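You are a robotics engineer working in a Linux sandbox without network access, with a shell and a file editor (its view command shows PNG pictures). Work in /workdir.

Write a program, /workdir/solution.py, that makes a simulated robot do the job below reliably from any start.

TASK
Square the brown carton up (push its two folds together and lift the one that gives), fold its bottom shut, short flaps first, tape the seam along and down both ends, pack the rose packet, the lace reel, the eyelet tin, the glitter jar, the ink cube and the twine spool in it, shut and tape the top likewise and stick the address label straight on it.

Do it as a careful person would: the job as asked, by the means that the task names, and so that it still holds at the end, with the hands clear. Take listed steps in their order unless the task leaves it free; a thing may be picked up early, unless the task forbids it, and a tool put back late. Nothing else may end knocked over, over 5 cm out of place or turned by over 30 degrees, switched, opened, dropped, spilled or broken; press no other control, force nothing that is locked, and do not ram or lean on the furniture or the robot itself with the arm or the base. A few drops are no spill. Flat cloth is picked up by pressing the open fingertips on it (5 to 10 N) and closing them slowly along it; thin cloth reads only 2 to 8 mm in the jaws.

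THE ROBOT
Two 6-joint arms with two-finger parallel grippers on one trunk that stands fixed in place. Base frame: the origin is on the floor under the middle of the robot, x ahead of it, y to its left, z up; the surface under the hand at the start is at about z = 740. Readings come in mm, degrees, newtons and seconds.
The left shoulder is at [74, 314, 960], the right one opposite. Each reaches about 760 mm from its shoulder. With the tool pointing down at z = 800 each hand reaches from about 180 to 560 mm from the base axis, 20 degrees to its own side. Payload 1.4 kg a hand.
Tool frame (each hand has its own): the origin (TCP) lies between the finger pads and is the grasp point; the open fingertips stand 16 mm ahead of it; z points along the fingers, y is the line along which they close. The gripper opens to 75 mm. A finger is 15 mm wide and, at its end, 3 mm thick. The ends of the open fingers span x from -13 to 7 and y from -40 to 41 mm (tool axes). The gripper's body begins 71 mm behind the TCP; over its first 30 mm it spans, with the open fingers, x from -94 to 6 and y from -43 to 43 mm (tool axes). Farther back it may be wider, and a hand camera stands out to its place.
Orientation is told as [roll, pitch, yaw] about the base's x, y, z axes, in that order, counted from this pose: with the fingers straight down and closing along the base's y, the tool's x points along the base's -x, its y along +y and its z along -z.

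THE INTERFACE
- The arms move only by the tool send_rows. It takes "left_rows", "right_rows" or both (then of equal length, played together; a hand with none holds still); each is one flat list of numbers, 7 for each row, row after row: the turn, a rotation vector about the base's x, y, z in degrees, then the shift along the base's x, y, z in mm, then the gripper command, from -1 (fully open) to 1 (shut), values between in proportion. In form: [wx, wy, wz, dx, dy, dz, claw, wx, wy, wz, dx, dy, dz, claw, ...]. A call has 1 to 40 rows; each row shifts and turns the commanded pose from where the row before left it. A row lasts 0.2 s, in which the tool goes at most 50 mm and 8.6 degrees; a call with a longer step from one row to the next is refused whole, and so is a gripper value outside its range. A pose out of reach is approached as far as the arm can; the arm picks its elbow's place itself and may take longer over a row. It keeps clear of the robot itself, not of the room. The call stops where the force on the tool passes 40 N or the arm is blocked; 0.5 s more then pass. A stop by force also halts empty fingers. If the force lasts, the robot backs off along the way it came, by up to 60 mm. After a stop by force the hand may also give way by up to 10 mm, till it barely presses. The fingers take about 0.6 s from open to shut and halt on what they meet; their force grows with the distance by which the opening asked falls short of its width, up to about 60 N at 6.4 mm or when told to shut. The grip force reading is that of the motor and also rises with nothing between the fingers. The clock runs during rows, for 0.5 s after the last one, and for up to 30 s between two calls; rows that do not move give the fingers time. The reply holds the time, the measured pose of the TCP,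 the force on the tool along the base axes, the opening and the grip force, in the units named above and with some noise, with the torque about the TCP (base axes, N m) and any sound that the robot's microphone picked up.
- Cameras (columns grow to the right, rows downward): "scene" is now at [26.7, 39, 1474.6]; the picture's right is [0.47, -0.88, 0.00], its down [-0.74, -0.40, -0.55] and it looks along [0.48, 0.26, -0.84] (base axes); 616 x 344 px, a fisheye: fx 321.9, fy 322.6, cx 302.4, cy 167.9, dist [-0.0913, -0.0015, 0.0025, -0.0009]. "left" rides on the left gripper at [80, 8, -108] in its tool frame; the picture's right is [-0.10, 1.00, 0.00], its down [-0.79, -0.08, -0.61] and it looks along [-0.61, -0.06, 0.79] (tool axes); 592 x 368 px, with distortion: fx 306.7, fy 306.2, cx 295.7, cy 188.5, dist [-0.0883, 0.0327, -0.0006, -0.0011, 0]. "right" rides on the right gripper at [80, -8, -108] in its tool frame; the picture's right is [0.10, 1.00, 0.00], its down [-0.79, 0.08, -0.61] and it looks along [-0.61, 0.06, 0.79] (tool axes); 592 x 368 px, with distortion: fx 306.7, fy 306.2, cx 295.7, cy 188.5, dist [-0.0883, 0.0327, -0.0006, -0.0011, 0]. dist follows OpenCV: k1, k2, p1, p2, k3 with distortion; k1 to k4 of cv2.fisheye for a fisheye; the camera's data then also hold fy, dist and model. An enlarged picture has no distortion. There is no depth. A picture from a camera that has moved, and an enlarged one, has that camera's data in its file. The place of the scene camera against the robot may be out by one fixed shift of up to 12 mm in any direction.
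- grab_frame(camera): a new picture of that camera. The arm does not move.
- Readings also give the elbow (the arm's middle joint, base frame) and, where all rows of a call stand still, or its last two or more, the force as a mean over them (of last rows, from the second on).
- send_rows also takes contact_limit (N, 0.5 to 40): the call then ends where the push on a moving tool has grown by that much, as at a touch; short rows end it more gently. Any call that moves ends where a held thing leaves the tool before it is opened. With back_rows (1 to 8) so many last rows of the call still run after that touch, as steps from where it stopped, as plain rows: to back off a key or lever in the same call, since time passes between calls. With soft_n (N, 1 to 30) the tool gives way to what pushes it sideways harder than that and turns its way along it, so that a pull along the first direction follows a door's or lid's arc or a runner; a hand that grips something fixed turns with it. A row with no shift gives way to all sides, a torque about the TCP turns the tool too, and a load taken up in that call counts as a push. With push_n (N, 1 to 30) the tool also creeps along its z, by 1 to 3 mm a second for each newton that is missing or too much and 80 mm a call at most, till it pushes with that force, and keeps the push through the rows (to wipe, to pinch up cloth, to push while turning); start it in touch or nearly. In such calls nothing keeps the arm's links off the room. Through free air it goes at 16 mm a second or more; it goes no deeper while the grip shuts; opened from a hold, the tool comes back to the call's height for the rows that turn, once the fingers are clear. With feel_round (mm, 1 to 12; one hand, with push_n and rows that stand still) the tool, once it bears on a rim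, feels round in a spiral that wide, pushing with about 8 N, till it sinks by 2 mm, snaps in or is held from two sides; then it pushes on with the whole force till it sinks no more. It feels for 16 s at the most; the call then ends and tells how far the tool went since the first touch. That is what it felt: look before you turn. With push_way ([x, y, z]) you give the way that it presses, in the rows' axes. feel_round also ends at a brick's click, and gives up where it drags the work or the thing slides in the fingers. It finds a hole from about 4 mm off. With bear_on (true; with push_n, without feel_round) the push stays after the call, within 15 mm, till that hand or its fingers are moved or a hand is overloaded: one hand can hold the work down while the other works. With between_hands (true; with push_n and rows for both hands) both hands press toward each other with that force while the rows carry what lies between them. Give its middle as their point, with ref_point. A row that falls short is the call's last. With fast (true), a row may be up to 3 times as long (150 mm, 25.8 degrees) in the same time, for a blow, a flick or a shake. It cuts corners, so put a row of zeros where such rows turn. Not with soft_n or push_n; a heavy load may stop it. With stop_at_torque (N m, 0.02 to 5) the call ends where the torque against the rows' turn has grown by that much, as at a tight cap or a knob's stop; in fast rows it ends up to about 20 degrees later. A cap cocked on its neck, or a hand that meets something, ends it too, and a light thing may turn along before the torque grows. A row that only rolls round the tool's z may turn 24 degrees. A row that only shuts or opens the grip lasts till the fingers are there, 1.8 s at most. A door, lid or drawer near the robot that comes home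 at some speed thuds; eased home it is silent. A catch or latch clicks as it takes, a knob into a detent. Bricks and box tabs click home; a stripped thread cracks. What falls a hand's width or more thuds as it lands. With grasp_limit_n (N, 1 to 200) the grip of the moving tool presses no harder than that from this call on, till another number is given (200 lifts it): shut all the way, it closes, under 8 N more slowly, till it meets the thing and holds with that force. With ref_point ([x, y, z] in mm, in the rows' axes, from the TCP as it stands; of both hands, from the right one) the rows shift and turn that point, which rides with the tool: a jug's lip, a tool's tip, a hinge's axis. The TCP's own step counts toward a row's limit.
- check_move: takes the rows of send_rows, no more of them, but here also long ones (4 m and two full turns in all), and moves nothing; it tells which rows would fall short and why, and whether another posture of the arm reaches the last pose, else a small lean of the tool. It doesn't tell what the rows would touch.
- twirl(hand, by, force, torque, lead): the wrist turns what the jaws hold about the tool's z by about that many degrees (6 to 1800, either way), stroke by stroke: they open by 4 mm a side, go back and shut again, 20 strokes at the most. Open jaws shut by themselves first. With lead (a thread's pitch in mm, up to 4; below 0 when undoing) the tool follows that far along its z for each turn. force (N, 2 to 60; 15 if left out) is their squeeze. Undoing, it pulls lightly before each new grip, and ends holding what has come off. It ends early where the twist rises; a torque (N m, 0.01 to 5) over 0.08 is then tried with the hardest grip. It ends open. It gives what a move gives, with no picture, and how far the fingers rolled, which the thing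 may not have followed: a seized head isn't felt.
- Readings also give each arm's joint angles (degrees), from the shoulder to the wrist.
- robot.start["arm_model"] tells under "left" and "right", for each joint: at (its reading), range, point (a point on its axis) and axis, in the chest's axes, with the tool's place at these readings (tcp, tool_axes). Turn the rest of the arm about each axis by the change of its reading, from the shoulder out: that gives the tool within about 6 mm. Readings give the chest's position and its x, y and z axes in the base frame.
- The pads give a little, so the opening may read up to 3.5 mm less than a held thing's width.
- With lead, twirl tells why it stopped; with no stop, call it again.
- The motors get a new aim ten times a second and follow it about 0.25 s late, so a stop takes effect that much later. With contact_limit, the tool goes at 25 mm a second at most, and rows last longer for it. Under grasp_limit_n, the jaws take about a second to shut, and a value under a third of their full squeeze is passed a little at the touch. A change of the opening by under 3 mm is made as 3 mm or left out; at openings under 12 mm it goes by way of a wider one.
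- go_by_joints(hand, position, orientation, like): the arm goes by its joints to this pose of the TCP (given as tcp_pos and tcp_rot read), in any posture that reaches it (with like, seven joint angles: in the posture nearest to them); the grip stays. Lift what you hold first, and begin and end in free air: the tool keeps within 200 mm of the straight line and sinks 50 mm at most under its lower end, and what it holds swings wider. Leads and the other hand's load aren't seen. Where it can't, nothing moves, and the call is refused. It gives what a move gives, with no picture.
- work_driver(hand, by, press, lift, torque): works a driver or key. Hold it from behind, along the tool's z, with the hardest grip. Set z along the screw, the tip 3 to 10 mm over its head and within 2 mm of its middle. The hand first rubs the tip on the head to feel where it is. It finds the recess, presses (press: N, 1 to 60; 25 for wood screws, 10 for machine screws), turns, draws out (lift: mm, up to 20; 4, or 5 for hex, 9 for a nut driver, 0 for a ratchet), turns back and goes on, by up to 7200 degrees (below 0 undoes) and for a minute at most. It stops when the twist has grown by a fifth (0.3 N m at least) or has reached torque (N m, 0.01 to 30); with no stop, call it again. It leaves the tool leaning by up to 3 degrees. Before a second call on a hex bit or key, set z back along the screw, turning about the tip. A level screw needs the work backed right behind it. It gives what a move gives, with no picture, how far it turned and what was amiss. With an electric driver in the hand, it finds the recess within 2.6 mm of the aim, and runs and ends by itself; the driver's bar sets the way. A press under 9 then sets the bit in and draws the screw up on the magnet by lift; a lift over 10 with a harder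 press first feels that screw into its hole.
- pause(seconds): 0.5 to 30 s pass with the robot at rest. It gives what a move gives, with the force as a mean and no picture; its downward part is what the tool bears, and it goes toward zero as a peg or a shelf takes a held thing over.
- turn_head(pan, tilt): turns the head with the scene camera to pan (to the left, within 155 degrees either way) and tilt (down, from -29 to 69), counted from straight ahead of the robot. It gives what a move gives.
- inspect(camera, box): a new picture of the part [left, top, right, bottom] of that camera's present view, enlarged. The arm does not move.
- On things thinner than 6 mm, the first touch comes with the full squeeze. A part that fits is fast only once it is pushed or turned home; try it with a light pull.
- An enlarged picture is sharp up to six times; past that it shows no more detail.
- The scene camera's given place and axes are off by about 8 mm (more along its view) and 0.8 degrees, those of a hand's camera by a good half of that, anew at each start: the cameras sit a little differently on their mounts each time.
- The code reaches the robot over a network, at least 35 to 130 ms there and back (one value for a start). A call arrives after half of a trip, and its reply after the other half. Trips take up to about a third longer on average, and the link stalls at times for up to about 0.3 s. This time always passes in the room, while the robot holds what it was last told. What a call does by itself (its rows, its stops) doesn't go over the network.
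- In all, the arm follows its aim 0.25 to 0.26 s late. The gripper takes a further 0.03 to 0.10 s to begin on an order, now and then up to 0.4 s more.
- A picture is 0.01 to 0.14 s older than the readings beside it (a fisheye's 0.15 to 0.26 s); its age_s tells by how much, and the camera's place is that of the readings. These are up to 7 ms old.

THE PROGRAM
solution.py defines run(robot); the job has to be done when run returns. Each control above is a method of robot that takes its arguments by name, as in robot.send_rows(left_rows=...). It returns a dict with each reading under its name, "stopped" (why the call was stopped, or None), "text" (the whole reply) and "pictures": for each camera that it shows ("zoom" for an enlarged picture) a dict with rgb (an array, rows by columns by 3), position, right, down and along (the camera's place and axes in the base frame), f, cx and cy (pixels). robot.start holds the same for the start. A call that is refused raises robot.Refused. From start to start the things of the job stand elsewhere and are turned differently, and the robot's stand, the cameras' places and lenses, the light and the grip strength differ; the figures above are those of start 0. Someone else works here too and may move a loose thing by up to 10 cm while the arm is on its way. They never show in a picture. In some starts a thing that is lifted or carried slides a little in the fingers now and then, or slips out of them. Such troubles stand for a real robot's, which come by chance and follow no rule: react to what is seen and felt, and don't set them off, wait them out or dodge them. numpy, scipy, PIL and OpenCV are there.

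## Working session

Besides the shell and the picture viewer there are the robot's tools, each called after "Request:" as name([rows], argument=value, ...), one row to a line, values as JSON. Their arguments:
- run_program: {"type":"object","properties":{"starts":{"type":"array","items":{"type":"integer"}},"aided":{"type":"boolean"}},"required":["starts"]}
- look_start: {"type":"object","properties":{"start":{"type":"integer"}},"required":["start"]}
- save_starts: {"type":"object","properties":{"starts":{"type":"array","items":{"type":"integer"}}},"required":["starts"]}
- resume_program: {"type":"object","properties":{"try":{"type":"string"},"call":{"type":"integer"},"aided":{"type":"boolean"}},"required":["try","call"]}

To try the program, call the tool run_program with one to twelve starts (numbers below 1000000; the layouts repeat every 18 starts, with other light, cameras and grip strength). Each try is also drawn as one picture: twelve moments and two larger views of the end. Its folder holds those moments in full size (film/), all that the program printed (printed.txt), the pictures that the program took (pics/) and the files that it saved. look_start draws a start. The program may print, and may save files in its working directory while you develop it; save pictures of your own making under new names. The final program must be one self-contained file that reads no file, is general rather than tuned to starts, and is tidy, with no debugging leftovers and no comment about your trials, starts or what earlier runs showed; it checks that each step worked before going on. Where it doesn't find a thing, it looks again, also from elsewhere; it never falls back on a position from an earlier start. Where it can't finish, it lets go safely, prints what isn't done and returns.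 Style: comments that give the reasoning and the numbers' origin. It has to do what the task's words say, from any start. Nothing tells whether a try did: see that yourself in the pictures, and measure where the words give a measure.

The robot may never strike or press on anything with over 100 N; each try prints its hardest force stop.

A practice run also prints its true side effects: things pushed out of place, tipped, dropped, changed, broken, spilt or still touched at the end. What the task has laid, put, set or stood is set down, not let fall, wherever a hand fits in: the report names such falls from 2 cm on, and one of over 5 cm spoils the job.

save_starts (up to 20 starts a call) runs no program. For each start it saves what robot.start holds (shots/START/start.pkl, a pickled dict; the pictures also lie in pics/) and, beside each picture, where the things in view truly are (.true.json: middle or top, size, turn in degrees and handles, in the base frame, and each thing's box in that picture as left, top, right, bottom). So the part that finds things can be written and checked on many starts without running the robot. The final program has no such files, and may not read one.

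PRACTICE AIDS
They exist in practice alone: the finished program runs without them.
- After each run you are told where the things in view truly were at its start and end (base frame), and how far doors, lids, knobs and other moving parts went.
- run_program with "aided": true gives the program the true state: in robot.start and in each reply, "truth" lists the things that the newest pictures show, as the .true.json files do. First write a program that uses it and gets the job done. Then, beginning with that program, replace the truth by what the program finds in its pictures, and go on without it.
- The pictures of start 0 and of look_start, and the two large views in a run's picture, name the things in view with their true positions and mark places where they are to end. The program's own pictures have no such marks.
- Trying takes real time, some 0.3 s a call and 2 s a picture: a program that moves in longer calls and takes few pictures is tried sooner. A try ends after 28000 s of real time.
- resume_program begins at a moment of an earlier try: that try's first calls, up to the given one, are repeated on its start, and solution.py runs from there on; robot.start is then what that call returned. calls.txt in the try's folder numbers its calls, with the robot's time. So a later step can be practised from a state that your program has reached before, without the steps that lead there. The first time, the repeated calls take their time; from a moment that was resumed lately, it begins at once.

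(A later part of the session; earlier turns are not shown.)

```bash
cd /workdir; cat src/09_handling* src/10_flat*
```

```text
# ------------------------------------------------------------------- handling small things

GENTLE = 10                           # N: holds any of the six things and dents none
HOVER = 75                            # mm back from a grasp, where the hand's camera sees the thing


class Grasp:
    """How a hand holds a thing: it leans by `pitch` toward `yaw`, counted from the thing's own."""

    def __init__(self, arm, thing, yaw, pitch):
        self.arm, self.thing, self.yaw, self.pitch = arm, thing, yaw, pitch
        self.opening = min(thing.size[1] + 20, FULL_OPEN)

    def at(self, place, base=TABLE):
        """The aim with the thing standing at a place.  The tips stay clear of what is under it."""
        axes = leaning(heading(place.yaw + self.yaw), self.pitch)
        pads = place(0, 0, base + self.thing.height / 3 + 9 * cos(self.pitch))
        return Aim(pads + axes @ vec(3, 0, 9), axes)


class Handling(Setup):
    """Picks things up, sets them down and drags them."""

    def fits(self, arm, aims, opening, ignore=()):
        """Room that a hand has at some aims close to the table, to limits and to other things."""
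        room = arm.room(*aims)
        if room > 0:
            joints = [arm.solve(aim.tip, aim.axes)[0] for aim in aims]
            room = min(room, self.rig.gap(arm, joints, opening, TABLE - 8, ignore).min() + 3)
        return room

    def ease(self, grasp, place):
        aim = grasp.at(place)
        aims = aim, aim.back(HOVER), aim.shifted(50 * EZ)
        return self.fits(grasp.arm, aims, grasp.opening, [grasp.thing.name])

    def grasps(self, arm, thing, place, steepest_lean=45):
        """The best grasp for each lean that has one, the most upright and roomy first."""
        outward = yaw_of(place.centre - arm.points[0]) - place.yaw
        yaws = np.arange(0, 360, thing.symmetry) if thing.symmetry else outward + np.arange(-90, 91, 15)
        rated = []
        for pitch in range(-10, steepest_lean + 1, 5):
            options = [Grasp(arm, thing, yaw, pitch) for yaw in yaws]
            room, grasp = max(((min(self.ease(g, place), 12) - abs(wrap(g.yaw - outward)) / 90, g)
                               for g in options), key=lambda pair: pair[0])
            if room > 1:
                rated.append((room - abs(pitch) / 2, grasp))
        return [grasp for _, grasp in sorted(rated, key=lambda pair: -pair[0])]

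    def look_for(self, thing):
        """Finds a thing anew with the scene camera, near its old place and then anywhere."""
        self.rig.park()
        others = [block for name, blocks in self.rig.obstacles.items() if name != thing.name for block in blocks]
        near = [thing.place.centre + vec(x, y, TABLE) for x in (-190, 190) for y in (-190, 190)]
        place = (self.eyes.find(self.eyes.take(around=near), thing, thing.place.centre, 130, taken=others)
                 or self.eyes.find(self.eyes.survey(), thing, vec(470, -100, 0), (290, 600), taken=others))
        if place is None:
            raise Trouble(f"the {thing.name} is not to be seen")
        self.note(thing, place)

    def still_there(self, arm, thing):
        """Checks a thing's place with the hand's camera; False if it has been moved far."""
        old = thing.place
        yaws = (old.yaw - 12, old.yaw + 12) if thing.symmetry else None
        place = self.eyes.find(self.eyes.take(arm), thing, old.centre, 12, yaws)
        if place is None:
            self.look_for(thing)
            return False
        self.note(thing, place if thing.symmetry else Place(place.centre, old.yaw))
        return True

    def pick(self, grasp):
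        """Lifts a thing.  False, with the hand empty and clear, if the plan has to be made anew."""
        rig, arm, thing = self.rig, grasp.arm, grasp.thing
        rig.travel(arm, grasp.at(thing.place).back(HOVER), grasp.opening)
        if not self.still_there(arm, thing):
            return False
        aim = grasp.at(thing.place)
        rig.move(arm, aim.back(45))
        rig.settle(arm, within=1.5)
        if rig.move(arm, aim, may_stop=True, contact_limit=18):
            rig.grip(arm, 0, GENTLE)
            if self.holds(grasp) and rig.shift(arm, 50 * EZ, rest=1, may_stop=True) and self.holds(grasp):
                middle = (thing.place(0, 0, TABLE + thing.height / 2) - aim.tip) @ aim.axes
                arm.cargo = vec((*middle, thing.radius))
                self.rig.obstacles[thing.name] = []
                return True
        self.let_go(grasp)
        self.look_for(thing)
        return False

    def holds(self, grasp):
        return -7 < grasp.arm.width - grasp.thing.size[1] < 3

    def let_go(self, grasp, opening=None):
        arm = grasp.arm
        self.rig.grip(arm, opening or grasp.opening)
        arm.cargo = arm.cargo[:0]
        self.rig.move(arm, arm.aim.back(HOVER - 15) if arm.aim.tip[2] < TABLE + 40 else arm.aim)

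    def put(self, grasp, place):
        """Carries a held thing to a place on the table and sets it down."""
        rig, arm, aim = self.rig, grasp.arm, grasp.at(place)
        rig.travel(arm, aim.shifted(50 * EZ))
        rig.move(arm, aim.shifted(8 * EZ))
        rig.move(arm, aim.shifted(-EZ), step=3)
        self.let_go(grasp)
        self.note(grasp.thing, place)

    def pressing(self, place, spot, yaw, pitch):
        """The aim for both fingertips to lie on a spot (u, v, z) of a thing at a place."""
        axes = leaning(heading(place.yaw + yaw), pitch)
        return Aim(place(*spot) - 6 * axes[:, 0], axes)

    def plan_drag(self, arm, name, start, end, spots, opening):
        """The spot, yaw and lean with which a hand best drags a thing; None if there is none."""
        end = Place(end.centre, start.yaw + wrap(end.yaw - start.yaw))
        outward = np.mean([yaw_of(place.centre - arm.points[0]) - place.yaw for place in (start, end)])
        best = (2, None)
        for spot in spots:
            for pitch in (20, 30, 40):
                for yaw in outward + vec(0, -20, 20, -40, 40):
                    aims = [self.pressing(place, spot, yaw, pitch) for place in (start, end)]
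                    aims += [aims[0].toward(aims[1], 0.5)] + [aim.shifted(55 * EZ) for aim in aims]
                    rating = min(self.fits(arm, aims, opening, [name]), 15) - pitch / 20 + 2
                    if rating > best[0]:
                        best = rating, (spot, yaw, pitch)
        return best[1]

    def drag(self, arm, start, end, plan, opening, force):
        """Presses on a thing with both fingertips and slides it; they grip better than the table."""
        rig = self.rig
        first, last = (self.pressing(place, *plan) for place in (start, end))
        rig.move(arm, first.shifted(8 * EZ))
        rig.settle(arm, within=1.5)
        pull = 0.3 * force * unit(last.tip - first.tip + 1e-6)
        rig.move(arm, first.pushing(-force * EZ), step=3)
        rig.move(arm, first.pushing(pull - force * EZ), last.pushing(pull - force * EZ), step=8, rest=1)
        rig.move(arm, last.pushing(-force * EZ), last.shifted(5 * EZ), step=4)
        rig.shift(arm, 50 * EZ, step=25)

    def room_at(self, thing, points, radius):
        """Gaps that a disc at each of some points on the table leaves to everything else."""
        terrain = self.rig.terrain
        room = np.minimum(terrain.distance(points), terrain.read(terrain.to_edge, points) + 15)
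        for name, blocks in self.rig.obstacles.items():
            for block in blocks if name != thing.name else ():
                room = np.minimum(room, block.distance(points))
        return room - radius

    def plan_move(self, thing, keep_out):
        """A grasp, and a free place outside some blocks where the left hand can take it again."""
        spots = grid(np.arange(225, 680, 8), np.arange(0, 580, 8), [TABLE + 10]).reshape(-1, 3)
        radius = (thing.radius + thing.size[0] / 2) / 2
        room = self.room_at(thing, spots, radius)
        usable = (room > 16) & (np.min([block.distance(spots) for block in keep_out], 0) > thing.radius + 3)
        stretch = np.maximum(norm(at_height(self.left.points[0], TABLE) - spots) - 450, 0)
        # Just enough room for fingers is best: that leaves the most for the things to come.
        cost = np.abs(room - 30) * np.where(room < 30, 2, 0.1) + stretch / 5 + norm(spots - thing.place.centre) / 60
        spots = spots[usable][np.argsort(cost[usable])]
        for arm in self.rig.arms:
            near = spots[norm(spots - at_height(arm.points[0], TABLE)) < 620]
            for grasp in self.grasps(arm, thing, thing.place):
                for spot in near[:150:3]:
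                    for swing in (0, -30, 30, -60, 60):
                        place = Place(spot, yaw_of(spot - arm.points[0]) - grasp.yaw + swing)
                        if self.ease(grasp, place) > 4:
                            return grasp, place
        return None

    def plan_turn(self, thing):
        """For a box that lies too far off and askew: a drag after which a hand can take it."""
        for arm in sorted(self.rig.arms, key=lambda arm: norm(thing.place.centre - arm.points[0])):
            outward = yaw_of(thing.place.centre - arm.points[0])
            yaw = thing.place.yaw + wrap(outward - thing.place.yaw, thing.symmetry or 1)
            ends = thing.place(0, 0, TABLE + 10) + grid(np.arange(-90, 21, 10), np.arange(-90, 91, 10), [0]).reshape(-1, 3)
            ways = np.linspace(thing.place(0, 0, TABLE + 10), ends, 5)[1:]
            room = self.room_at(thing, ways, thing.radius)
            cost = norm(ends - arm.points[0]) / 8 - np.minimum(room[-1], 25) - 3 * np.minimum(room.min(0), 0)
            for end in ends[np.argsort(cost)[:6]]:
                place = Place(end, yaw)
                if self.grasps(arm, thing, place):
                    plan = self.plan_drag(arm, thing.name, thing.place, place, [(0, 0, TABLE + thing.height)], 30)
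                    if plan:
                        return arm, place, plan
        return None

    def move_aside(self, thing, keep_out):
        """Takes a thing to the left, out of some blocks.  False if there is no way to do it now."""
        for _ in range(5):
            move = self.plan_move(thing, keep_out)
            if move:
                self.rig.park(*[arm for arm in self.rig.arms if arm is not move[0].arm])
                if self.pick(move[0]):
                    self.put(*move)
                    return True
                continue
            twist = self.plan_turn(thing)
            if twist is None:
                return False
            arm, end, plan = twist
            self.rig.park(*[other for other in self.rig.arms if other is not arm])
            self.rig.travel(arm, self.pressing(thing.place, *plan).shifted(55 * EZ), 30)
            if self.still_there(arm, thing):
                self.drag(arm, thing.place, end, plan, 30, 5)
                self.note(thing, end)
                self.look_for(thing)
        return False


# ---------------------------------------------------------------- making room, squaring up

WORK_X = 395.0                        # nearer, the base plate is in the tape gun's way


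class Squaring(Handling):
    """Brings the flat carton to where both hands work well, and squares it up there."""

    def choose_places(self):
        """As far right as the gun allows, for the things to be packed lie on the left."""
        for y in range(-30, 101, 10):
            # The left hand needs 25 mm of table in front of the carton, the right one room beside it.
            place = Place(vec(max(390, self.rig.terrain.near_edge + 162), y, 0), -90)
            fold = np.array([place(LENGTH / 2 + WIDTH, v, TABLE + 10) for v in range(-140, 141, 20)])
            aims = [self.under_fold(place, 0, -15), self.under_fold(place, 18, 8, 52)]
            if (min(block.distance(fold).min() for block in self.gun.blocks()) > 15
                    and self.fits(self.right, aims, FULL_OPEN, ["carton"] + [item.name for item in self.items]) > 4):
                break
        self.flat_place = place
        self.work = vec(WORK_X, np.clip(y - 40, -45, 20), 0)

    def flat_footprint(self, place):
        return Block(place(WIDTH / 2, 0, TABLE), place.axes, ((LENGTH + WIDTH) / 2 + 12, FLAP + 62, 50))

    def keep_out(self):
        """Where the flat carton will slide, the left hand will stop it, and the carton will stand."""
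        start, end = self.carton.place, self.flat_place
        way = [Place(start.centre + share * (end.centre - start.centre), start.yaw + share * (end.yaw - start.yaw))
               for share in np.linspace(0, 1, 5)]
        return [*map(self.flat_footprint, way), Block(end(-LENGTH / 2, 15, TABLE), end.axes, (70, 50, 50)),
                Block(at_height(self.work, TABLE) - 400 * EY, np.eye(3), (400, 565, 50))]

    def in_the_way(self, blocks):
        return sorted((item for item in self.items
                       if min(block.distance(item.place(0, 0, TABLE)) for block in blocks) < item.radius - 4),
                      key=lambda item: item.place.centre[1])

    def make_room(self):
        """Moves the things that are in the way; the far ones may have to wait for the carton's move."""
        self.choose_places()
        for _ in range(2):
            for item in self.in_the_way(self.keep_out()):
                self.move_aside(item, self.keep_out())
        left_over = self.in_the_way(self.keep_out()[1:5])
        if left_over:
            raise Trouble(f"the {left_over[0].name} cannot be got out of the carton's way")
        self.slide_flat_carton()
        for item in self.in_the_way(self.keep_out()):
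            if not self.move_aside(item, self.keep_out()):
                raise Trouble(f"the {item.name} cannot be got out of the way")

    def see_flat_carton(self):
        """Locates the flat carton with the scene camera."""
        eyes = self.eyes
        self.rig.park()
        eyes.latest.pop("scene")
        place = eyes.find_flat_carton()
        view = eyes.take(around=[place(u, v, TABLE) for u in (-150, 320) for v in (-165, 165)])
        values = np.zeros(3)
        for reach in (25, 10, 4):
            edges = eyes.flat_edges(view, place.moved(values), reach)
            if len(edges[0]) < 40:
                raise Trouble("the flat carton's edges do not show")
            values = fit(lambda v: outline_misses(view, place.moved(v), edges), values, vec(30, 30, 6), reach / 3)
        self.note_carton(self.carton.but(place=place.moved(values)))
        return self.carton.place

    def slide_flat_carton(self):
        arm, goal = self.right, self.flat_place
        spots = [(WIDTH / 2 + 25, v, TABLE + 2.5 * BOARD) for v in (0, -70)]
        for _ in range(4):
            place = self.see_flat_carton()
            distance, twist = place.off(goal)
            if distance < 8 and twist < 2.5:
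                return
            plan = self.plan_drag(arm, "carton", place, goal, spots, FULL_OPEN)
            if plan is None:
                break
            self.rig.travel(arm, self.pressing(place, *plan).shifted(70 * EZ), FULL_OPEN)
            self.drag(arm, place, goal, plan, FULL_OPEN, 8)
        raise Trouble("the flat carton could not be slid into place")

    def under_fold(self, place, angle, inward, lean=36):
        """The right hand's lower finger under the right fold, which has risen by `angle`."""
        point = place(LENGTH / 2 + WIDTH * cos(angle) - inward, -15, max(TABLE + 3, TABLE - 5 + WIDTH * sin(angle)))
        return finger_aim(point, leaning(-place.u, lean, -place.v), -1)

    def at_left_fold(self, place, u, lean, z=TABLE + 6):
        return Aim(place(u, -10, z), leaning(place.u, lean, -place.v))

    def on_top_wall(self, place, angle, lean, above=0):
        """The right hand astride the upper right corner, its upper finger on the top wall."""
        point = place(50, -5, TABLE + 6 + 172 * sin(angle) + above)
        return finger_aim(point, leaning(-place.u, lean, -place.v), 1)

    def table_error(self, arm, aim):
        """Presses an aim's lowest fingertip on the table; tells by how much the hand reads too high."""
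        self.rig.move(arm, aim.pushing(-5 * EZ).shifted(-2 * EZ), step=3, rest=1)
        return float(np.clip(arm.lag[2] - 2, -3, 3))

    def open_tube(self):
        """Pushing the folds together only jams a tube that lies dead flat, so the right fold is
        first lifted a little while the lower layer is pinned; then the push raises it."""
        rig, left, right = self.rig, self.left, self.right
        place = self.carton.place
        edge = -SHORT_WALL / 2 - FLAP                           # the long flap below sticks out 3.5 mm

        def pin(v, z):
            return finger_aim(place(35, v, z), leaning(place.v, 38, -place.u), -1)

        rig.travel(right, self.under_fold(place, 0, -15).shifted(70 * EZ), FULL_OPEN)
        rig.move(right, self.under_fold(place, 0, -15).shifted(3 * EZ), step=15)
        error = self.table_error(right, self.under_fold(place, 0, -15).shifted(-2 * EZ)) * EZ
        rig.move(right, self.under_fold(place, 0, -15).shifted(error + 2 * EZ), step=3)
        rig.travel(left, pin(edge - 12, TABLE + 75), FULL_OPEN)
        rig.move(left, pin(edge - 12, TABLE + 7.5), step=15)
        rig.settle(left)
        rig.move(left, pin(edge + 5, TABLE + 7.5), step=3)
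        rig.move(left, pin(edge + 6, TABLE + 4).pushing(-14 * EZ), step=3)
        rig.move(right, self.under_fold(place, 0, -10).shifted(error))
        rig.settle(right)
        rig.move(right, *[self.under_fold(place, *at).shifted(error) for at in ((0, 5), (6, 8), (18, 8))], step=4)
        rig.move(right, self.under_fold(place, 18, 8, 52), step=6)
        self.mark("primed")
        rig.move(left, pin(edge + 6, TABLE + 8), pin(edge - 4, TABLE + 18), step=3)
        rig.move(left, pin(edge - 10, TABLE + 90), step=25)
        self.note_carton(self.carton.but(corner=15))
        rig.travel(left, self.at_left_fold(place, -138, 25, TABLE + 100), 0)
        rig.move(left, self.at_left_fold(place, -138, 25, TABLE + 4), step=12)
        stop = self.at_left_fold(place, -126, 25, TABLE + 1)
        rig.move(left, stop.shifted(2 * EZ), stop.pushing(-7 * EZ), step=4)
        self.mark("stop")
        rig.move(right, *[self.under_fold(place, angle, 20, 52) for angle in (22, 30, 45, 60)], step=6)
        rig.follow({right: [self.under_fold(place, angle, 20, 52) for angle in (75, 90)],
                    left: [self.at_left_fold(place, -124, lean) for lean in (30, 36)]}, step=6)
        self.mark("square")

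    def over_bend(self):
        """Let go at 90 degrees, the tube falls back to 30.  Bent to its limit of 135, it keeps 90."""
        rig, left, right = self.rig, self.left, self.right
        place = self.carton.place
        stages = ((91, 38, 3), (100, 45, 2), (110, 52, 0), (120, 58, -2))    # corner, left lean, right height
        rig.follow({right: [self.on_top_wall(place, angle, 12, above) for angle, _, above in stages],
                    left: [self.at_left_fold(place, -122 - 172 * cos(angle), lean) for angle, lean, _ in stages]}, step=6)
        self.mark("bent")
        rig.shift(left, -30 * place.u + 8 * EZ, step=6)
        rig.move(left, self.at_left_fold(place, -150, 58, TABLE + 70), self.at_left_fold(place, -250, 30, TABLE + 180), step=25)
        rig.move(right, self.on_top_wall(place, 128, 10), self.on_top_wall(place, 135, 8).pushing(-10 * EZ), step=5)
        rig.wait(12)
        self.mark("held")
        rig.move(right, *[self.on_top_wall(place, angle, 5) for angle in (130, 115, 90)], step=6)
        rig.shift(right, 30 * EZ + 15 * place.u, step=6)
        rig.move(right, Aim(right.aim.tip + 130 * place.u, leaning(place.v, 20)), step=25)
        self.note_carton(self.carton.but(place=Place(place(80, 0, 0), place.yaw), corner=93))

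    def see_carton(self, expected, loose=(), park=True):
        """Locates the carton with the scene camera; `loose` names the angles that are in doubt."""
        if park:
            self.rig.park()
        corners = np.array([plate.centre + plate.axes @ (plate.half * (a, b, 0))
                            for plate in expected.plates() for a in (-1, 1) for b in (-1, 1)])
        for margin, reach in ((35, 20), (130, 115)):
            self.eyes.latest.pop("scene", None) if margin > 50 else None
            view = self.eyes.take(around=np.r_[corners + margin * (EX + EY), corners - margin * (EX + EY)])
            carton = self.eyes.fit_carton(view, expected, loose, reach)
            if carton:
                self.note_carton(carton)
                if margin < 50:
                    return carton
                return self.see_carton(carton, loose, False)
        raise Trouble("the carton does not look as it should")

    def mark(self, word):
        pass
```

```bash
cd /workdir; cat src/11_fold* dev2/mk.py dev2/s1.py dev2/stage.py dev2/lib.py dev2/ed.py dev2/off.py dev2/spy.py
```

```text
# ------------------------------------------------------------- standing up, folding flaps

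PINCH = 20                            # N on the board


class Folding(Squaring):
    """Stands the carton up, turns it and folds its upper flaps.

    A hand can only push a flap sideways, for the far flap is out of reach from behind.  So the
    short flaps are folded with the carton crosswise, and the long ones after a quarter turn.
    """

    def pinch(self, aim, depth):
        """Takes a flap with the left hand."""
        rig, arm = self.rig, self.left
        rig.travel(arm, aim.back(depth), 48)
        rig.move(arm, aim.back(depth / 2))
        rig.settle(arm, within=1.5)
        rig.move(arm, aim)
        if not 1.5 < rig.grip(arm, 0, PINCH) < 6:
            self.unpinch(depth)
            raise Trouble("the fingers missed the carton's flap")

    def unpinch(self, depth):
        self.rig.grip(self.left, 45)
        self.rig.move(self.left, self.left.aim.back(depth))

    def stand_up(self):
        """Lifts the lying tube by its upper bottom flap and sets it on end, bottom up."""
        place, corner = self.carton.place, self.carton.corner
        middle = place(WIDTH / 2 * cos(corner), 0, TABLE + BOARD + WIDTH / 2)
        tip = place(20 + WIDTH * cos(corner), -107, TABLE + WIDTH * sin(corner) + 1.5 * BOARD)
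        flat = tool_axes(place.v * cos(38) + place.u * sin(38), -place.u)      # in the flap's plane

        def carrying(tipped, share, lift):
            rotation = turn(EZ, share * (-90 - place.yaw)) @ turn(-place.u, tipped)
            height = TABLE + (LONG_WALL / 2 + FLAP) * sin(tipped) + (WIDTH / 2 + BOARD) * cos(tipped) + lift
            centre = at_height(middle + share * (self.work - middle), height)
            return Aim(centre + rotation @ (tip - middle), rotation @ flat).pushing(1.1 * EZ, centre)

        # The hand cannot lie level here, so closing the fingers tips the tube by 12 degrees.
        self.pinch(Aim(tip, turn(-place.u, 12) @ flat), 60)
        self.mark("pinched")
        stages = ((12, 0, 8), (25, 0.3, 18), (45, 0.7, 30), (65, 1, 30), (85, 1, 30), (90, 1, 20))
        self.rig.move(self.left, *[carrying(*stage) for stage in stages], step=12)
        self.rig.move(self.left, carrying(90, 1, 1).slack(), step=4)
        self.unpinch(60)
        self.note_carton(Carton(Place(self.work, -90), corner=corner))

    def on_flap(self, outward, hinge, radius, angle, lean, camera_side, force, away=0):
        """A shut hand on a flap that is folded in by `angle`, `radius` from its hinge."""
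        along, normal = EZ * cos(angle) - outward * sin(angle), outward * cos(angle) + EZ * sin(angle)
        tip = hinge + radius * along + (4 + away) * normal
        return Aim(tip, leaning(-outward, lean, camera_side)).pushing(-force * normal)

    def on_shorts(self, angles, away=0):
        carton, paths = self.carton, {}
        for arm in self.rig.arms:
            outward = carton.place.u * arm.side * np.sign(carton.place.u[1])
            hinge = carton.place(0, 0, carton.middle + SHORT_WALL / 2) + outward * (LENGTH + BOARD) / 2
            # The hand rights itself to stay off the rim, but leans enough to clear the other hand.
            paths[arm] = [self.on_flap(outward, hinge, 62, angle, np.interp(angle, (0, 90, 130, 150, 170), (55, 35, 30, 22, 12)),
                                       outward, 0 if away else np.interp(angle, (0, 60), (0, 3.5)),
                                       away + np.interp(angle, (100, 140), (0, 3))) for angle in angles]
        return paths

    def fold_shorts(self, deepest=158):
        """A crease keeps about 0.6 of the angle it was held at, so the flaps go far into the box."""
        rig = self.rig
        for arm, (aim,) in self.on_shorts([0], 40).items():
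            rig.travel(arm, aim, 0)
        rig.follow(self.on_shorts([0, 15, 30, 45, 60, 75, 90, 105, 120, 135, 147, deepest]), step=7)
        rig.wait(10)
        self.mark("shorts")
        rig.follow(self.on_shorts([147, 135, 120, 105, 90]), step=10)
        rig.follow(self.on_shorts([80, 60], 25), step=12)
        self.note_carton(self.carton.but(short=(92, 92)))

    def quarter_turn(self, sense, lift):
        """Turns the carton by the long flap that is on the far side when it stands crosswise."""
        old = self.carton.place
        start = Place(old.centre, (90 if sense > 0 else 180) + wrap(old.yaw - (90 if sense > 0 else 180), 180))
        end = Place(self.work, 180 if sense > 0 else 90)

        def holding(share, up):
            place = Place(start.centre + share * (end.centre - start.centre), start.yaw + share * (end.yaw - start.yaw))
            return Aim(place(20, -(WIDTH + BOARD) / 2, self.carton.rim + FLAP - 24 + up), leaning(-place.u, 50))

        self.pinch(holding(0, 0), 75)
        self.rig.move(self.left, *[holding(share, lift) for share in np.linspace(0, 1, 7)], step=12)
        self.rig.move(self.left, holding(1, 0), step=4)
        self.unpinch(65)
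        self.note_carton(self.carton.but(place=Place(end.centre, old.yaw + end.yaw - start.yaw)))

    def seam(self):
        """The carton's place with u pointing away from the robot."""
        return Place(self.carton.place.centre, wrap(self.carton.place.yaw, 180))

    def on_longs(self, angles, away=0):
        place, paths = self.seam(), {}
        for arm in self.rig.arms:
            outward = place.v * arm.side
            hinge = place(0, arm.side * (WIDTH + BOARD) / 2, self.carton.rim)
            paths[arm] = [self.on_flap(outward, hinge, 55, angle, np.interp(angle, (0, 90), (55, 40)), -place.u,
                                       0 if away else np.interp(angle, (0, 60, 80, 90), (0, 4, 6, 10)), away) for angle in angles]
        return paths

    def astride(self, across, above, force=0):
        """The left hand with one open finger on each long flap, near the robot's end of the seam."""
        place = self.seam()
        axes = leaning(heading(place.yaw - 35), 35)
        return Aim(place(-70, across, self.carton.top + 3 + above) + 3 * axes[:, 0], axes).pushing(-force * EZ)

    def fold_longs(self):
        """The long flaps spring back, so the left hand ends up holding both."""
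        rig, left, right = self.rig, self.left, self.right
        for arm, (aim,) in self.on_longs([0], 40).items():
            rig.travel(arm, aim, 0)
        rig.follow(self.on_longs([0, 15, 30, 45, 60, 70, 80, 90]), step=6, rest=2)
        self.mark("longs")
        if max(arm.lag[2] for arm in rig.arms) > 7:
            rig.follow(self.on_longs([70, 45, 20], 15))
            raise Trouble("the long flaps jam on the short ones")
        rig.wait(3)
        rig.move(left, *self.on_longs([75, 60])[left], *self.on_longs([50], 35)[left], step=10)
        left.jaws = FULL_OPEN
        rig.move(left, self.astride(8, 80), step=20)
        rig.move(left, self.astride(8, 35), self.astride(0, 1), self.astride(0, 0, 14), step=5, rest=1)
        self.mark("astride")
        self.note_carton(self.carton.but(long=(90, 90), short=(90, 90)))
        rig.move(right, right.aim.slack().shifted(25 * EZ - 10 * self.seam().v), step=6)
        rig.shift(right, 40 * EZ - 120 * self.seam().v, step=25)
#!/usr/bin/env python3
"mk.py STAGES.py [last] [run checkpoint]: joins src and the harness into solution.py"
import sys,glob,base64,zlib,re,pickle,py_compile
a=sys.argv[1:]; src=''.join(open(f).read() for f in sorted(glob.glob('/workdir/src/[0-9]*.py')))
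top=re.findall(r'^class (\w+)',src,re.M)[-1]; state=''
if len(a)>3:
    raw=open(f'/workdir/runs/{a[2]}/k_{a[3]}.pkl','rb').read(); state=base64.b64encode(zlib.compress(raw)).decode(); print('resume',a[2],'call',dict(pickle.loads(raw)[1])['n'])
d='/workdir/dev2/'
open('/workdir/solution.py','w').write(src+open(d+'spy.py').read()+f'TOP={top}\nLAST={a[1] if len(a)>1 else None!r}\nSTATE={state!r}\n'+open(d+'stage.py').read()+open(d+a[0]).read())
py_compile.compile('/workdir/solution.py',doraise=True)
def run(robot):
    play(robot,[('cal',lambda j:j.calibrate()),('survey',lambda j:j.survey()),('room',lambda j:j.make_room()),('open',lambda j:j.open_tube()),('bend',lambda j:j.over_bend()),
     ('seeL',lambda j:j.see_carton(j.carton,['corner'])),('stand',lambda j:j.stand_up()),('seeS',lambda j:j.see_carton(j.carton,['corner'])),('shorts',lambda j:j.fold_shorts()),
     ('seeT',lambda j:j.see_carton(j.carton,['short'])),('turn',lambda j:j.quarter_turn(1,16)),('seeU',lambda j:j.see_carton(j.carton)),('longs',lambda j:j.fold_longs())])
ABBR=lambda n:''.join(w[0] for w in n.split()[2:])
class Dev(TOP):
    pics=0
    def mark(s,word):
        spy=s.rig.robot
        if not spy.truth: log('  @',word,spy.n); return
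        r=spy.grab_frame(camera='scene'); cv2.imwrite(f'm{spy.n:03d}_{word}.png',r['pictures']['scene']['rgb'][...,::-1]); c=spy.now.get('brown carton')
        log('  @',word,spy.n,'t%.0f'%spy.clock,*((c['centre'],c['yaw'],c['tilt']) if c else ()),*['%s=%g'%(ABBR(k),t['now']) for k,t in spy.now.items() if k.startswith('brown carton') and 'now' in t and abs(t['now'])>2 and k[13:]!='back wall'],
            *[f'| {a.name[0]} {a.lag} F{vec(*s.rig.reply[a.name+"_wrist_force"]).round()} w{a.width}' for a in s.rig.arms if np.abs(a.joints-PARKED).max()>6])
    def see_carton(s,expected,*a,**k):
        try: c=super().see_carton(expected,*a,**k)
        finally:
            if hasattr(s.eyes,'seen'):
                v,px,good=s.eyes.seen; im=v.rgb.copy()
                for p,g in zip(px,good): cv2.circle(im,(int(p[0]+.5),int(p[1]+.5)),1,(0,255,255) if g else (255,0,0),-1)
                cv2.imwrite(f'c{s.rig.robot.n:03d}.png',im[...,::-1]); pickle.dump(freeze(dict(view=v,expected=expected,a=a,hues=s.eyes.table_hues,q=[x.reading for x in s.rig.arms])),open(f'c{s.rig.robot.n:03d}.pkl','wb')); del s.eyes.seen
        log('  see',s.rig.robot.n,c.place.centre[:2],'%.1f corner %.1f'%(c.place.yaw,c.corner),vec(*c.short),vec(*c.long),'score %.2f'%s.eyes.score,'off %.0f %.0f'%expected.place.off(c.place)); s.mark('seen'); return c
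    def pick(s,g):
        ok=super().pick(g); log('  pick',g.thing.name,g.arm.name,g.pitch,ok,g.arm.width,'score %.2f'%s.eyes.score,s.rig.robot.n); return ok
    def put(s,g,p): super().put(g,p); log('  put',p.centre[:2])
    def drag(s,arm,a,b,*k): log('  drag',a.centre[:2],round(a.yaw,1),b.centre[:2],round(b.yaw,1),k); super().drag(arm,a,b,*k)
def checkpoint(job,name):
    drop=lambda d,*k:{a:b for a,b in d.items() if a not in k}
    e=drop(vars(job.eyes),'seen'); e['latest']={}
    S=dict(job=drop(vars(job),'views','view'),rig=drop(vars(job.rig),'reply'),eyes=e,arms=[vars(a) for a in job.rig.arms],n=job.rig.robot.n,name=name,truth=job.rig.robot.truth)
    pickle.dump(freeze(S),open(f'k_{name}.pkl','wb')); log('==',name,'call',S['n'],'t%.0f'%job.rig.robot.clock)
def play(robot,stages):
    spy=Spy(robot); job=Dev(spy); t0=time.time(); first=0
    if STATE:
        import zlib; D=restore(job,pickle.loads(zlib.decompress(base64.b64decode(STATE)))); spy.n=D['n']; first=[k for k,_ in stages].index(D['name'])+1 if D['name'] in dict(stages) else 0
    try:
        for name,f in stages[first:]:
            f(job); checkpoint(job,name)
            if name==LAST: break
    except Exception: log(traceback.format_exc()[-900:]); job.mark('fail'); checkpoint(job,'fail')
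    log('real %.0f'%(time.time()-t0))
import glob,pickle,json,sys,time,os
exec(''.join(open(f).read() for f in sorted(glob.glob('/workdir/src/[0-9]*.py'))))
np.set_printoptions(precision=1,suppress=True,linewidth=190)
def save(im,name='/tmp/a.png'): cv2.imwrite(name,np.ascontiguousarray(im[...,::-1]))
def mont(ims,cols,w=None):
    if w: ims=[cv2.resize(i,(w,int(i.shape[0]*w/i.shape[1])),interpolation=cv2.INTER_AREA if w<i.shape[1] else cv2.INTER_CUBIC) for i in ims]
    H=max(i.shape[0] for i in ims);W=max(i.shape[1] for i in ims)
    M=np.zeros((H*((len(ims)+cols-1)//cols),W*cols,3),np.uint8)
    for k,i in enumerate(ims): M[k//cols*H:k//cols*H+i.shape[0],k%cols*W:k%cols*W+i.shape[1]]=i if i.ndim==3 else i[...,None]
    save(M)
def dots(im,px,col=(255,0,255),k=1,r=1):
    for u in px: cv2.circle(im,(int((u[0]+.5)*k*16-8),int((u[1]+.5)*k*16-8)),r*16,col,-1,cv2.LINE_AA,4)
    return im
def text(im,s):
    im=im.copy(); cv2.putText(im,s,(4,18),0,.55,(255,255,0),2); return im
def sub(f,a,b,n=1):
    f=f if '/' in f else '/workdir/src/'+f
    s=open(f).read(); assert s.count(a)>=1,(f,a[:60]); open(f,'w').write(s.replace(a,b) if n==0 else s.replace(a,b,n))
def cut(f,a,z,b):
    "replace from a up to (not including) z"
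    f=f if '/' in f else '/workdir/src/'+f
    s=open(f).read(); i=s.index(a); j=s.index(z,i+1) if z else len(s); open(f,'w').write(s[:i]+b+s[j:])
exec(open('/workdir/dev2/lib.py').read())
_src=open('/workdir/dev2/spy.py').read().replace("_out = open('out.txt', 'w')","_out=sys.stdout"); exec(_src)
def load(path,n=0):
    class R: start=pickle.load(open(f'/workdir/shots/{n%18}/start.pkl','rb'))
    rig=Rig(R); eyes=(Eyes if 'Eyes' in globals() else Cameras)(rig)
    D=thaw(pickle.load(open(path,'rb')),{'left':rig.left,'right':rig.right,'@rig':rig,'@eyes':eyes,'@spy':R})
    return rig,eyes,D
def ring(place):
    o,n=flat_outline(); return place.centre+((o+n*25)*[1,1,0]+TABLE*EZ)@place.axes.T
NAMES=['rose packet','lace reel','eyelet tin','glitter jar','ink cube','twine spool']
def truth_map(t,place):
    "maps true xy/yaw into my frame, given the carton in both"
    d=place.yaw-t['yaw']; return lambda o,key='centre': Place(place.centre+turn(EZ,d)@(at_height(np.ravel(o[key]),0)-at_height(t['centre'],0)),o.get('yaw',0)+d)
def loadjob(path,n=0,cls=None):
    class R: start=pickle.load(open(f'/workdir/shots/{n%18}/start.pkl','rb'))
    job=(cls or globals().get('Job') or Setup)(R); D=restore(job,pickle.load(open(path,'rb'))); return job,D


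# ---- dev harness
import pickle, builtins, time, base64, traceback, json
np.set_printoptions(precision=1, suppress=True, linewidth=200)
_out = open('out.txt', 'w')
def log(*a): builtins.print(*a, file=_out, flush=True)
class Spy:
    def __init__(s, robot, n=0):
        s.robot, s.n, s.start, s.Refused = robot, n, robot.start, robot.Refused
        s.truth, s.clock, s.now = {}, robot.start.get('clock', 0), {}; s.note(robot.start)
    def note(s, r):
        if r.get('truth'):
            s.now = {t['name']: t for t in r['truth']}; s.truth.update(s.now)
        s.clock = r.get('clock', s.clock)
        for l in r.get('text', '').split('\n'):
            if 'out of reach' in l: log('   !', s.n, l[:160])
        if r.get('stopped'): log('   ! stopped', s.n, str(r['stopped'])[:100])
    def __getattr__(s, name):
        f = getattr(s.robot, name)
        def call(**k):
            s.n += 1; r = f(**k); s.note(r); return r
        return call
def freeze(o):
    if isinstance(o, Spy): return ('@spy',)
    if isinstance(o, Arm): return ('@arm', o.name)
    if isinstance(o, Rig): return ('@rig',)
    if type(o).__name__ in ('Cameras', 'Eyes', 'TrueEyes'): return ('@eyes',)
    if isinstance(o, dict): return ('@dict', [(freeze(k), freeze(v)) for k, v in o.items()])
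    if isinstance(o, (list, tuple)): return ('@list' if isinstance(o, list) else '@tuple', [freeze(v) for v in o])
    if hasattr(o, '__dict__') and type(o).__name__ in globals(): return ('@obj', type(o).__name__, freeze(vars(o)))
    return o
def thaw(o, refs):
    if not isinstance(o, tuple): return o
    if o[0] == '@dict': return {thaw(k, refs): thaw(v, refs) for k, v in o[1]}
    if o[0] == '@list': return [thaw(v, refs) for v in o[1]]
    if o[0] == '@tuple': return tuple(thaw(v, refs) for v in o[1])
    if o[0] == '@obj':
        x = object.__new__(globals()[o[1]]); vars(x).update(thaw(o[2], refs)); return x
    return refs[o[-1]]
def restore(job, frozen):
    rig=job.rig; D=thaw(frozen,{'left':rig.left,'right':rig.right,'@rig':rig,'@eyes':job.eyes,'@spy':rig.robot})
    vars(job).update(D['job']); vars(rig).update(D['rig']); vars(job.eyes).update(D['eyes'])
    for a,v in zip(rig.arms,D['arms']): vars(a).update(v)
    return D
```

```bash
cd /workdir/dev2; ./mk.py s1.py longs; ls ../runs | tail -5; nproc
```

```text
052_start4
053_start0
053_start4
054_start11
054_start8
2
```

Request:
run_program(starts=[0,4], aided=true)

```text
start 0: the program ran to its end; ended at 283 s after 139 calls; force stops 0; side effects: none; picture: runs/055_start0/film.png
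truly, at the start (base frame, mm): brown carton middle [405.0, 35.0, 742.0], turned -90.0 degrees; rose packet middle [387.0, 220.0, 757.0], turned 75.0 degrees; brown carton inside top [360.0, 35.0, 828.0], turned -90.0 degrees; lace reel middle [267.0, 219.0, 753.0], turned 16.0 degrees; eyelet tin middle [332.0, 386.0, 753.0], turned 11.0 degrees; glitter jar middle [620.0, 325.0, 759.0], turned 45.0 degrees; ink cube middle [603.0, 218.0, 752.0], turned 109.0 degrees; twine spool middle [607.0, 117.0, 759.0], turned -140.0 degrees; address label middle [640.0, -180.0, 815.0], turned -90.0 degrees; brown carton back bottom flap middle [311.0, -135.0, 752.0], turned to 0.0 degrees (shut 90.0, open 0.0); brown carton front bottom flap middle [311.0, 35.0, 742.0], turned to 0.0 degrees (shut 90.0, open 0.0); brown carton left bottom flap middle [315.0, 70.0, 749.0], turned to 0.0 degrees (shut 90.0, open 0.0); brown carton back wall middle [405.0, -135.0, 752.0], turned to 178.0 degrees (shut 90.0, open 0.0); brown carton left wall middle [405.0, 70.0, 749.0], turned to 2.0 degrees (shut 90.0, open 0.0); brown carton back top flap middle [499.0, -135.0, 752.0], turned to 0.0 degrees (shut 90.0, open 0.0); second stapler arm middle [417.0, 485.0, 781.0], turned to -0.0 degrees (shut 0.0, open 9.0)
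truly, at the end (base frame, mm): brown carton middle [402.0, 35.0, 742.0], turned -90.0 degrees; rose packet middle [351.0, 282.0, 757.0], turned -3.0 degrees; brown carton inside top [357.0, 35.0, 828.0], turned -90.0 degrees; lace reel middle [267.0, 219.0, 753.0], turned 16.0 degrees; eyelet tin middle [332.0, 386.0, 753.0], turned 11.0 degrees; glitter jar middle [620.0, 325.0, 759.0], turned 45.0 degrees; ink cube middle [603.0, 218.0, 752.0], turned 109.0 degrees; twine spool middle [494.0, 204.0, 759.0], turned -133.0 degrees; address label middle [640.0, -180.0, 815.0], turned -90.0 degrees; brown carton back wall middle [402.0, -134.0, 752.0], turned to 178.0 degrees (shut 90.0, open 0.0); brown carton back bottom flap middle [308.0, -135.0, 752.0], turned to 0.0 degrees (shut 90.0, open 0.0); brown carton back top flap middle [496.0, -134.0, 752.0], turned to 0.0 degrees (shut 90.0, open 0.0); brown carton front bottom flap middle [308.0, 35.0, 742.0], turned to 0.0 degrees (shut 90.0, open 0.0); brown carton left wall middle [402.0, 71.0, 749.0], turned to 2.0 degrees (shut 90.0, open 0.0); brown carton front top flap middle [496.0, 36.0, 742.0], turned to 0.0 degrees (shut 90.0, open 0.0); brown carton left bottom flap middle [312.0, 70.0, 749.0], turned to 0.0 degrees (shut 90.0, open 0.0)
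truly, parts that move: brown carton back bottom flap turns from 90 (shut) to 0 (open) degrees: 0 at the start, 0 to 0 on the way, 0 at the end; brown carton front bottom flap turns from 90 (shut) to 0 (open) degrees: 0 at the start, 0 to 0 on the way, 0 at the end; brown carton left bottom flap turns from 90 (shut) to 0 (open) degrees: 0 at the start, 0 to 0 on the way, 0 at the end; brown carton back wall turns from 90 (shut) to 0 (open) degrees: 178 at the start, 178 to 178 on the way, 178 at the end; brown carton left wall turns from 90 (shut) to 0 (open) degrees: 2 at the start, 2 to 2 on the way, 2 at the end; brown carton back top flap turns from 90 (shut) to 0 (open) degrees: 0 at the start, 0 to 0 on the way, 0 at the end; second stapler arm turns from 0 (shut) to 9 (open) degrees: -0 at the start, -0 to -0 on the way, -0 at the end; brown carton front top flap turns from 90 (shut) to 0 (open) degrees: 0 at the start, 0 to 0 on the way, 0 at the end

start 4: the program ran to its end; ended at 324 s after 152 calls; force stops 0; side effects: none; picture: runs/055_start4/film.png
truly, at the start (base frame, mm): brown carton middle [413.0, -99.0, 742.0], turned -98.0 degrees; rose packet middle [594.0, -120.0, 757.0], turned -95.0 degrees; brown carton inside top [369.0, -94.0, 828.0], turned -98.0 degrees; lace reel middle [300.0, 111.0, 753.0], turned -5.0 degrees; eyelet tin middle [248.0, 195.0, 753.0], turned 177.0 degrees; glitter jar middle [523.0, 183.0, 759.0], turned -97.0 degrees; ink cube middle [386.0, 158.0, 752.0], turned -32.0 degrees; twine spool middle [528.0, 278.0, 759.0], turned 117.0 degrees; address label middle [626.0, -309.0, 815.0], turned -55.0 degrees; brown carton back bottom flap middle [298.0, -255.0, 752.0], turned to 0.0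 degrees (shut 90.0, open 0.0); brown carton front bottom flap middle [320.0, -87.0, 742.0], turned to 0.0 degrees (shut 90.0, open 0.0); brown carton back wall middle [391.0, -268.0, 752.0], turned to 178.0 degrees (shut 90.0, open 0.0); brown carton left bottom flap middle [329.0, -53.0, 749.0], turned to 0.0 degrees (shut 90.0, open 0.0); brown carton left wall middle [418.0, -65.0, 749.0], turned to 2.0 degrees (shut 90.0, open 0.0); brown carton back top flap middle [484.0, -280.0, 752.0], turned to 0.0 degrees (shut 90.0, open 0.0); brown carton front top flap middle [506.0, -112.0, 742.0], turned to 0.0 degrees (shut 90.0, open 0.0)
truly, at the end (base frame, mm): brown carton middle [413.0, -99.0, 742.0], turned -98.0 degrees; rose packet middle [325.0, 242.0, 757.0], turned -116.0 degrees; brown carton inside top [369.0, -94.0, 828.0], turned -98.0 degrees; lace reel middle [244.0, 69.0, 753.0], turned -8.0 degrees; eyelet tin middle [248.0, 195.0, 753.0], turned 177.0 degrees; glitter jar middle [523.0, 183.0, 759.0], turned -97.0 degrees; ink cube middle [454.0, 224.0, 752.0], turned -11.0 degrees; twine spool middle [528.0, 278.0, 759.0], turned 117.0 degrees; address label middle [626.0, -309.0, 815.0], turned -55.0 degrees; second stapler arm middle [416.0, 385.0, 781.0], turned to -0.0 degrees (shut 0.0, open 9.0); red tape gun middle [435.0, -522.0, 769.0], turned 1.0 degrees; parcel tape roll middle [435.0, -690.0, 764.0], turned -90.0 degrees; stapler middle [415.0, 385.0, 756.0], turned -5.0 degrees
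truly, parts that move: brown carton back bottom flap turns from 90 (shut) to 0 (open) degrees: 0 at the start, 0 to 0 on the way, 0 at the end; brown carton front bottom flap turns from 90 (shut) to 0 (open) degrees: 0 at the start, 0 to 0 on the way, 0 at the end; brown carton back wall turns from 90 (shut) to 0 (open) degrees: 178 at the start, 178 to 178 on the way, 178 at the end; brown carton left bottom flap turns from 90 (shut) to 0 (open) degrees: 0 at the start, 0 to 0 on the way, 0 at the end; brown carton left wall turns from 90 (shut) to 0 (open) degrees: 2 at the start, 2 to 2 on the way, 2 at the end; brown carton back top flap turns from 90 (shut) to 0 (open) degrees: 0 at the start, 0 to 0 on the way, 0 at the end; brown carton front top flap turns from 90 (shut) to 0 (open) degrees: 0 at the start, 0 to 0 on the way, 0 at the end; second stapler arm turns from 0 (shut) to 9 (open) degrees: -0 at the start, -0 to -0 on the way, -0 at the end
```

```bash
cd /workdir; cat runs/055_start0/out.txt; echo; cat runs/055_start4/out.txt; ls runs/055_start0
```

```text
== cal call 70 t135
== survey call 78 t135
  pick twine spool left 30 True 45.2 score 0.75 85
  put [497. 200.]
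  pick rose packet left 0 True 50.8 score 0.68 96
  put [353. 280.]
  drag [403.5  30.9] -90.7 [390.  30.] -90.0 (((110.0, 0, 748.75), np.float64(134.7989425177771), 20), 75.0, 8)
  drag [403.1  31.1] -90.7 [390.  30.] -90.0 (((110.0, 0, 748.75), np.float64(134.82356881515244), 20), 75.0, 8)
  drag [402.1  31.3] -90.6 [390.  30.] -90.0 (((110.0, 0, 748.75), np.float64(134.86122740927934), 20), 75.0, 8)
  drag [400.9  31.6] -90.6 [390.  30.] -90.0 (((110.0, 0, 748.75), np.float64(134.91957552583946), 20), 75.0, 8)
Traceback (most recent call last):
  File "solution.py", line 1830, in play
    f(job); checkpoint(job,name)
    ~^^^^^
  File "solution.py", line 1835, in <lambda>
    play(robot,[('cal',lambda j:j.calibrate()),('survey',lambda j:j.survey()),('room',lambda j:j.make_room()),('open',lambda j:j.open_tube()),('bend',lambda j:j.over_bend()),
                                                                                               ~~~~~~~~~~~^^
  File "solution.py", line 1488, in make_room
    self.slide_flat_carton()
    ~~~~~~~~~~~~~~~~~~~~~~^^
  File "solution.py", line 1522, in slide_flat_carton
    raise Trouble("the flat carton could not be slid into place")
<run_path>.Trouble: the flat carton could not be slid into place

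  @ fail 139 t283 [402.0, 35.0, 742.0] -90.0 0 | r [ 0.6 -1.3 -3.6] F[ 1. -0. -2.] w75.0
== fail call 139 t283
real 317

== cal call 69 t132
== survey call 78 t138
  drag [ 610.5 -110. ] 85.7 [ 620. -158.] 19.2 (((0, 0, 774.0), np.float64(-35.898632091089986), 40), 30, 5)
  pick rose packet right 35 True 51.0 score 0.62 95
  put [337. 248.]
  pick lace reel right 40 False 71.7 score 0.85 104
  pick lace reel left 0 False 75.1 score 0.85 108
  pick lace reel left 0 False 75.1 score 0.85 112
  pick lace reel left 0 False 75.1 score 0.85 116
  pick lace reel left 0 False 75.1 score 0.85 120
  pick ink cube left 0 True 49.6 score 0.56 126
  put [457. 232.]
  pick lace reel left 0 False 73.8 score 0.85 135
  pick lace reel left 0 False 73.8 score 0.85 139
  pick lace reel left 0 False 73.8 score 0.85 143
  pick lace reel left 0 False 73.8 score 0.85 147
  pick lace reel left 0 False 73.8 score 0.85 151
Traceback (most recent call last):
  File "solution.py", line 1830, in play
    f(job); checkpoint(job,name)
    ~^^^^^
  File "solution.py", line 1835, in <lambda>
    play(robot,[('cal',lambda j:j.calibrate()),('survey',lambda j:j.survey()),('room',lambda j:j.make_room()),('open',lambda j:j.open_tube()),('bend',lambda j:j.over_bend()),
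                                                                                               ~~~~~~~~~~~^^
  File "solution.py", line 1487, in make_room
    raise Trouble(f"the {left_over[0].name} cannot be got out of the carton's way")
<run_path>.Trouble: the lace reel cannot be got out of the carton's way

  @ fail 152 t324 [413.0, -99.0, 742.0] -98.0 0
== fail call 152 t324
real 367
calls.txt
film
film.png
k_cal.pkl
k_fail.pkl
k_survey.pkl
m139_fail.png
out.txt
pics
printed.txt
solution.py
```

```bash
cd /workdir; sed -n '100,112p' runs/055_start4/calls.txt | cut -c1-330; echo; sed -n '104,116p' runs/055_start0/calls.txt | cut -c1-330; ls runs/055_start4/pics | tail -40 | tr '\n' ' '
```

```text
100 204.0 s send_rows
101 207.4 s send_rows
102 207.5 s grab_frame
103 213.7 s send_rows
104 213.8 s inspect
105 218.8 s send_rows
106 218.9 s grab_frame
107 223.5 s send_rows
108 223.6 s inspect
109 228.7 s send_rows
110 228.8 s grab_frame
111 233.4 s send_rows
112 233.5 s inspect

104 209.9 s inspect
105 215.2 s send_rows
106 217.2 s send_rows
107 219.0 s send_rows
108 220.4 s send_rows
109 222.5 s send_rows
110 223.7 s send_rows
111 228.8 s send_rows
112 228.9 s grab_frame
113 229.5 s inspect
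114 234.7 s send_rows
115 236.8 s send_rows
116 238.6 s send_rows
132_left.json 132_left.png 134_zoom.json 134_zoom.png 136_left.json 136_left.png 139_zoom.json 139_zoom.png 141_left.json 141_left.png 143_zoom.json 143_zoom.png 146_left.json 146_left.png 148_zoom.json 148_zoom.png 150_left.json 150_left.png 163_left.json 163_left.png 165_zoom.json 165_zoom.png 167_left.json 167_left.png 170_zoom.json 170_zoom.png 172_left.json 172_left.png 174_zoom.json 174_zoom.png 176_left.json 176_left.png 179_zoom.json 179_zoom.png 181_left.json 181_left.png 183_zoom.json 183_zoom.png 184_scene.json 184_scene.png 
```

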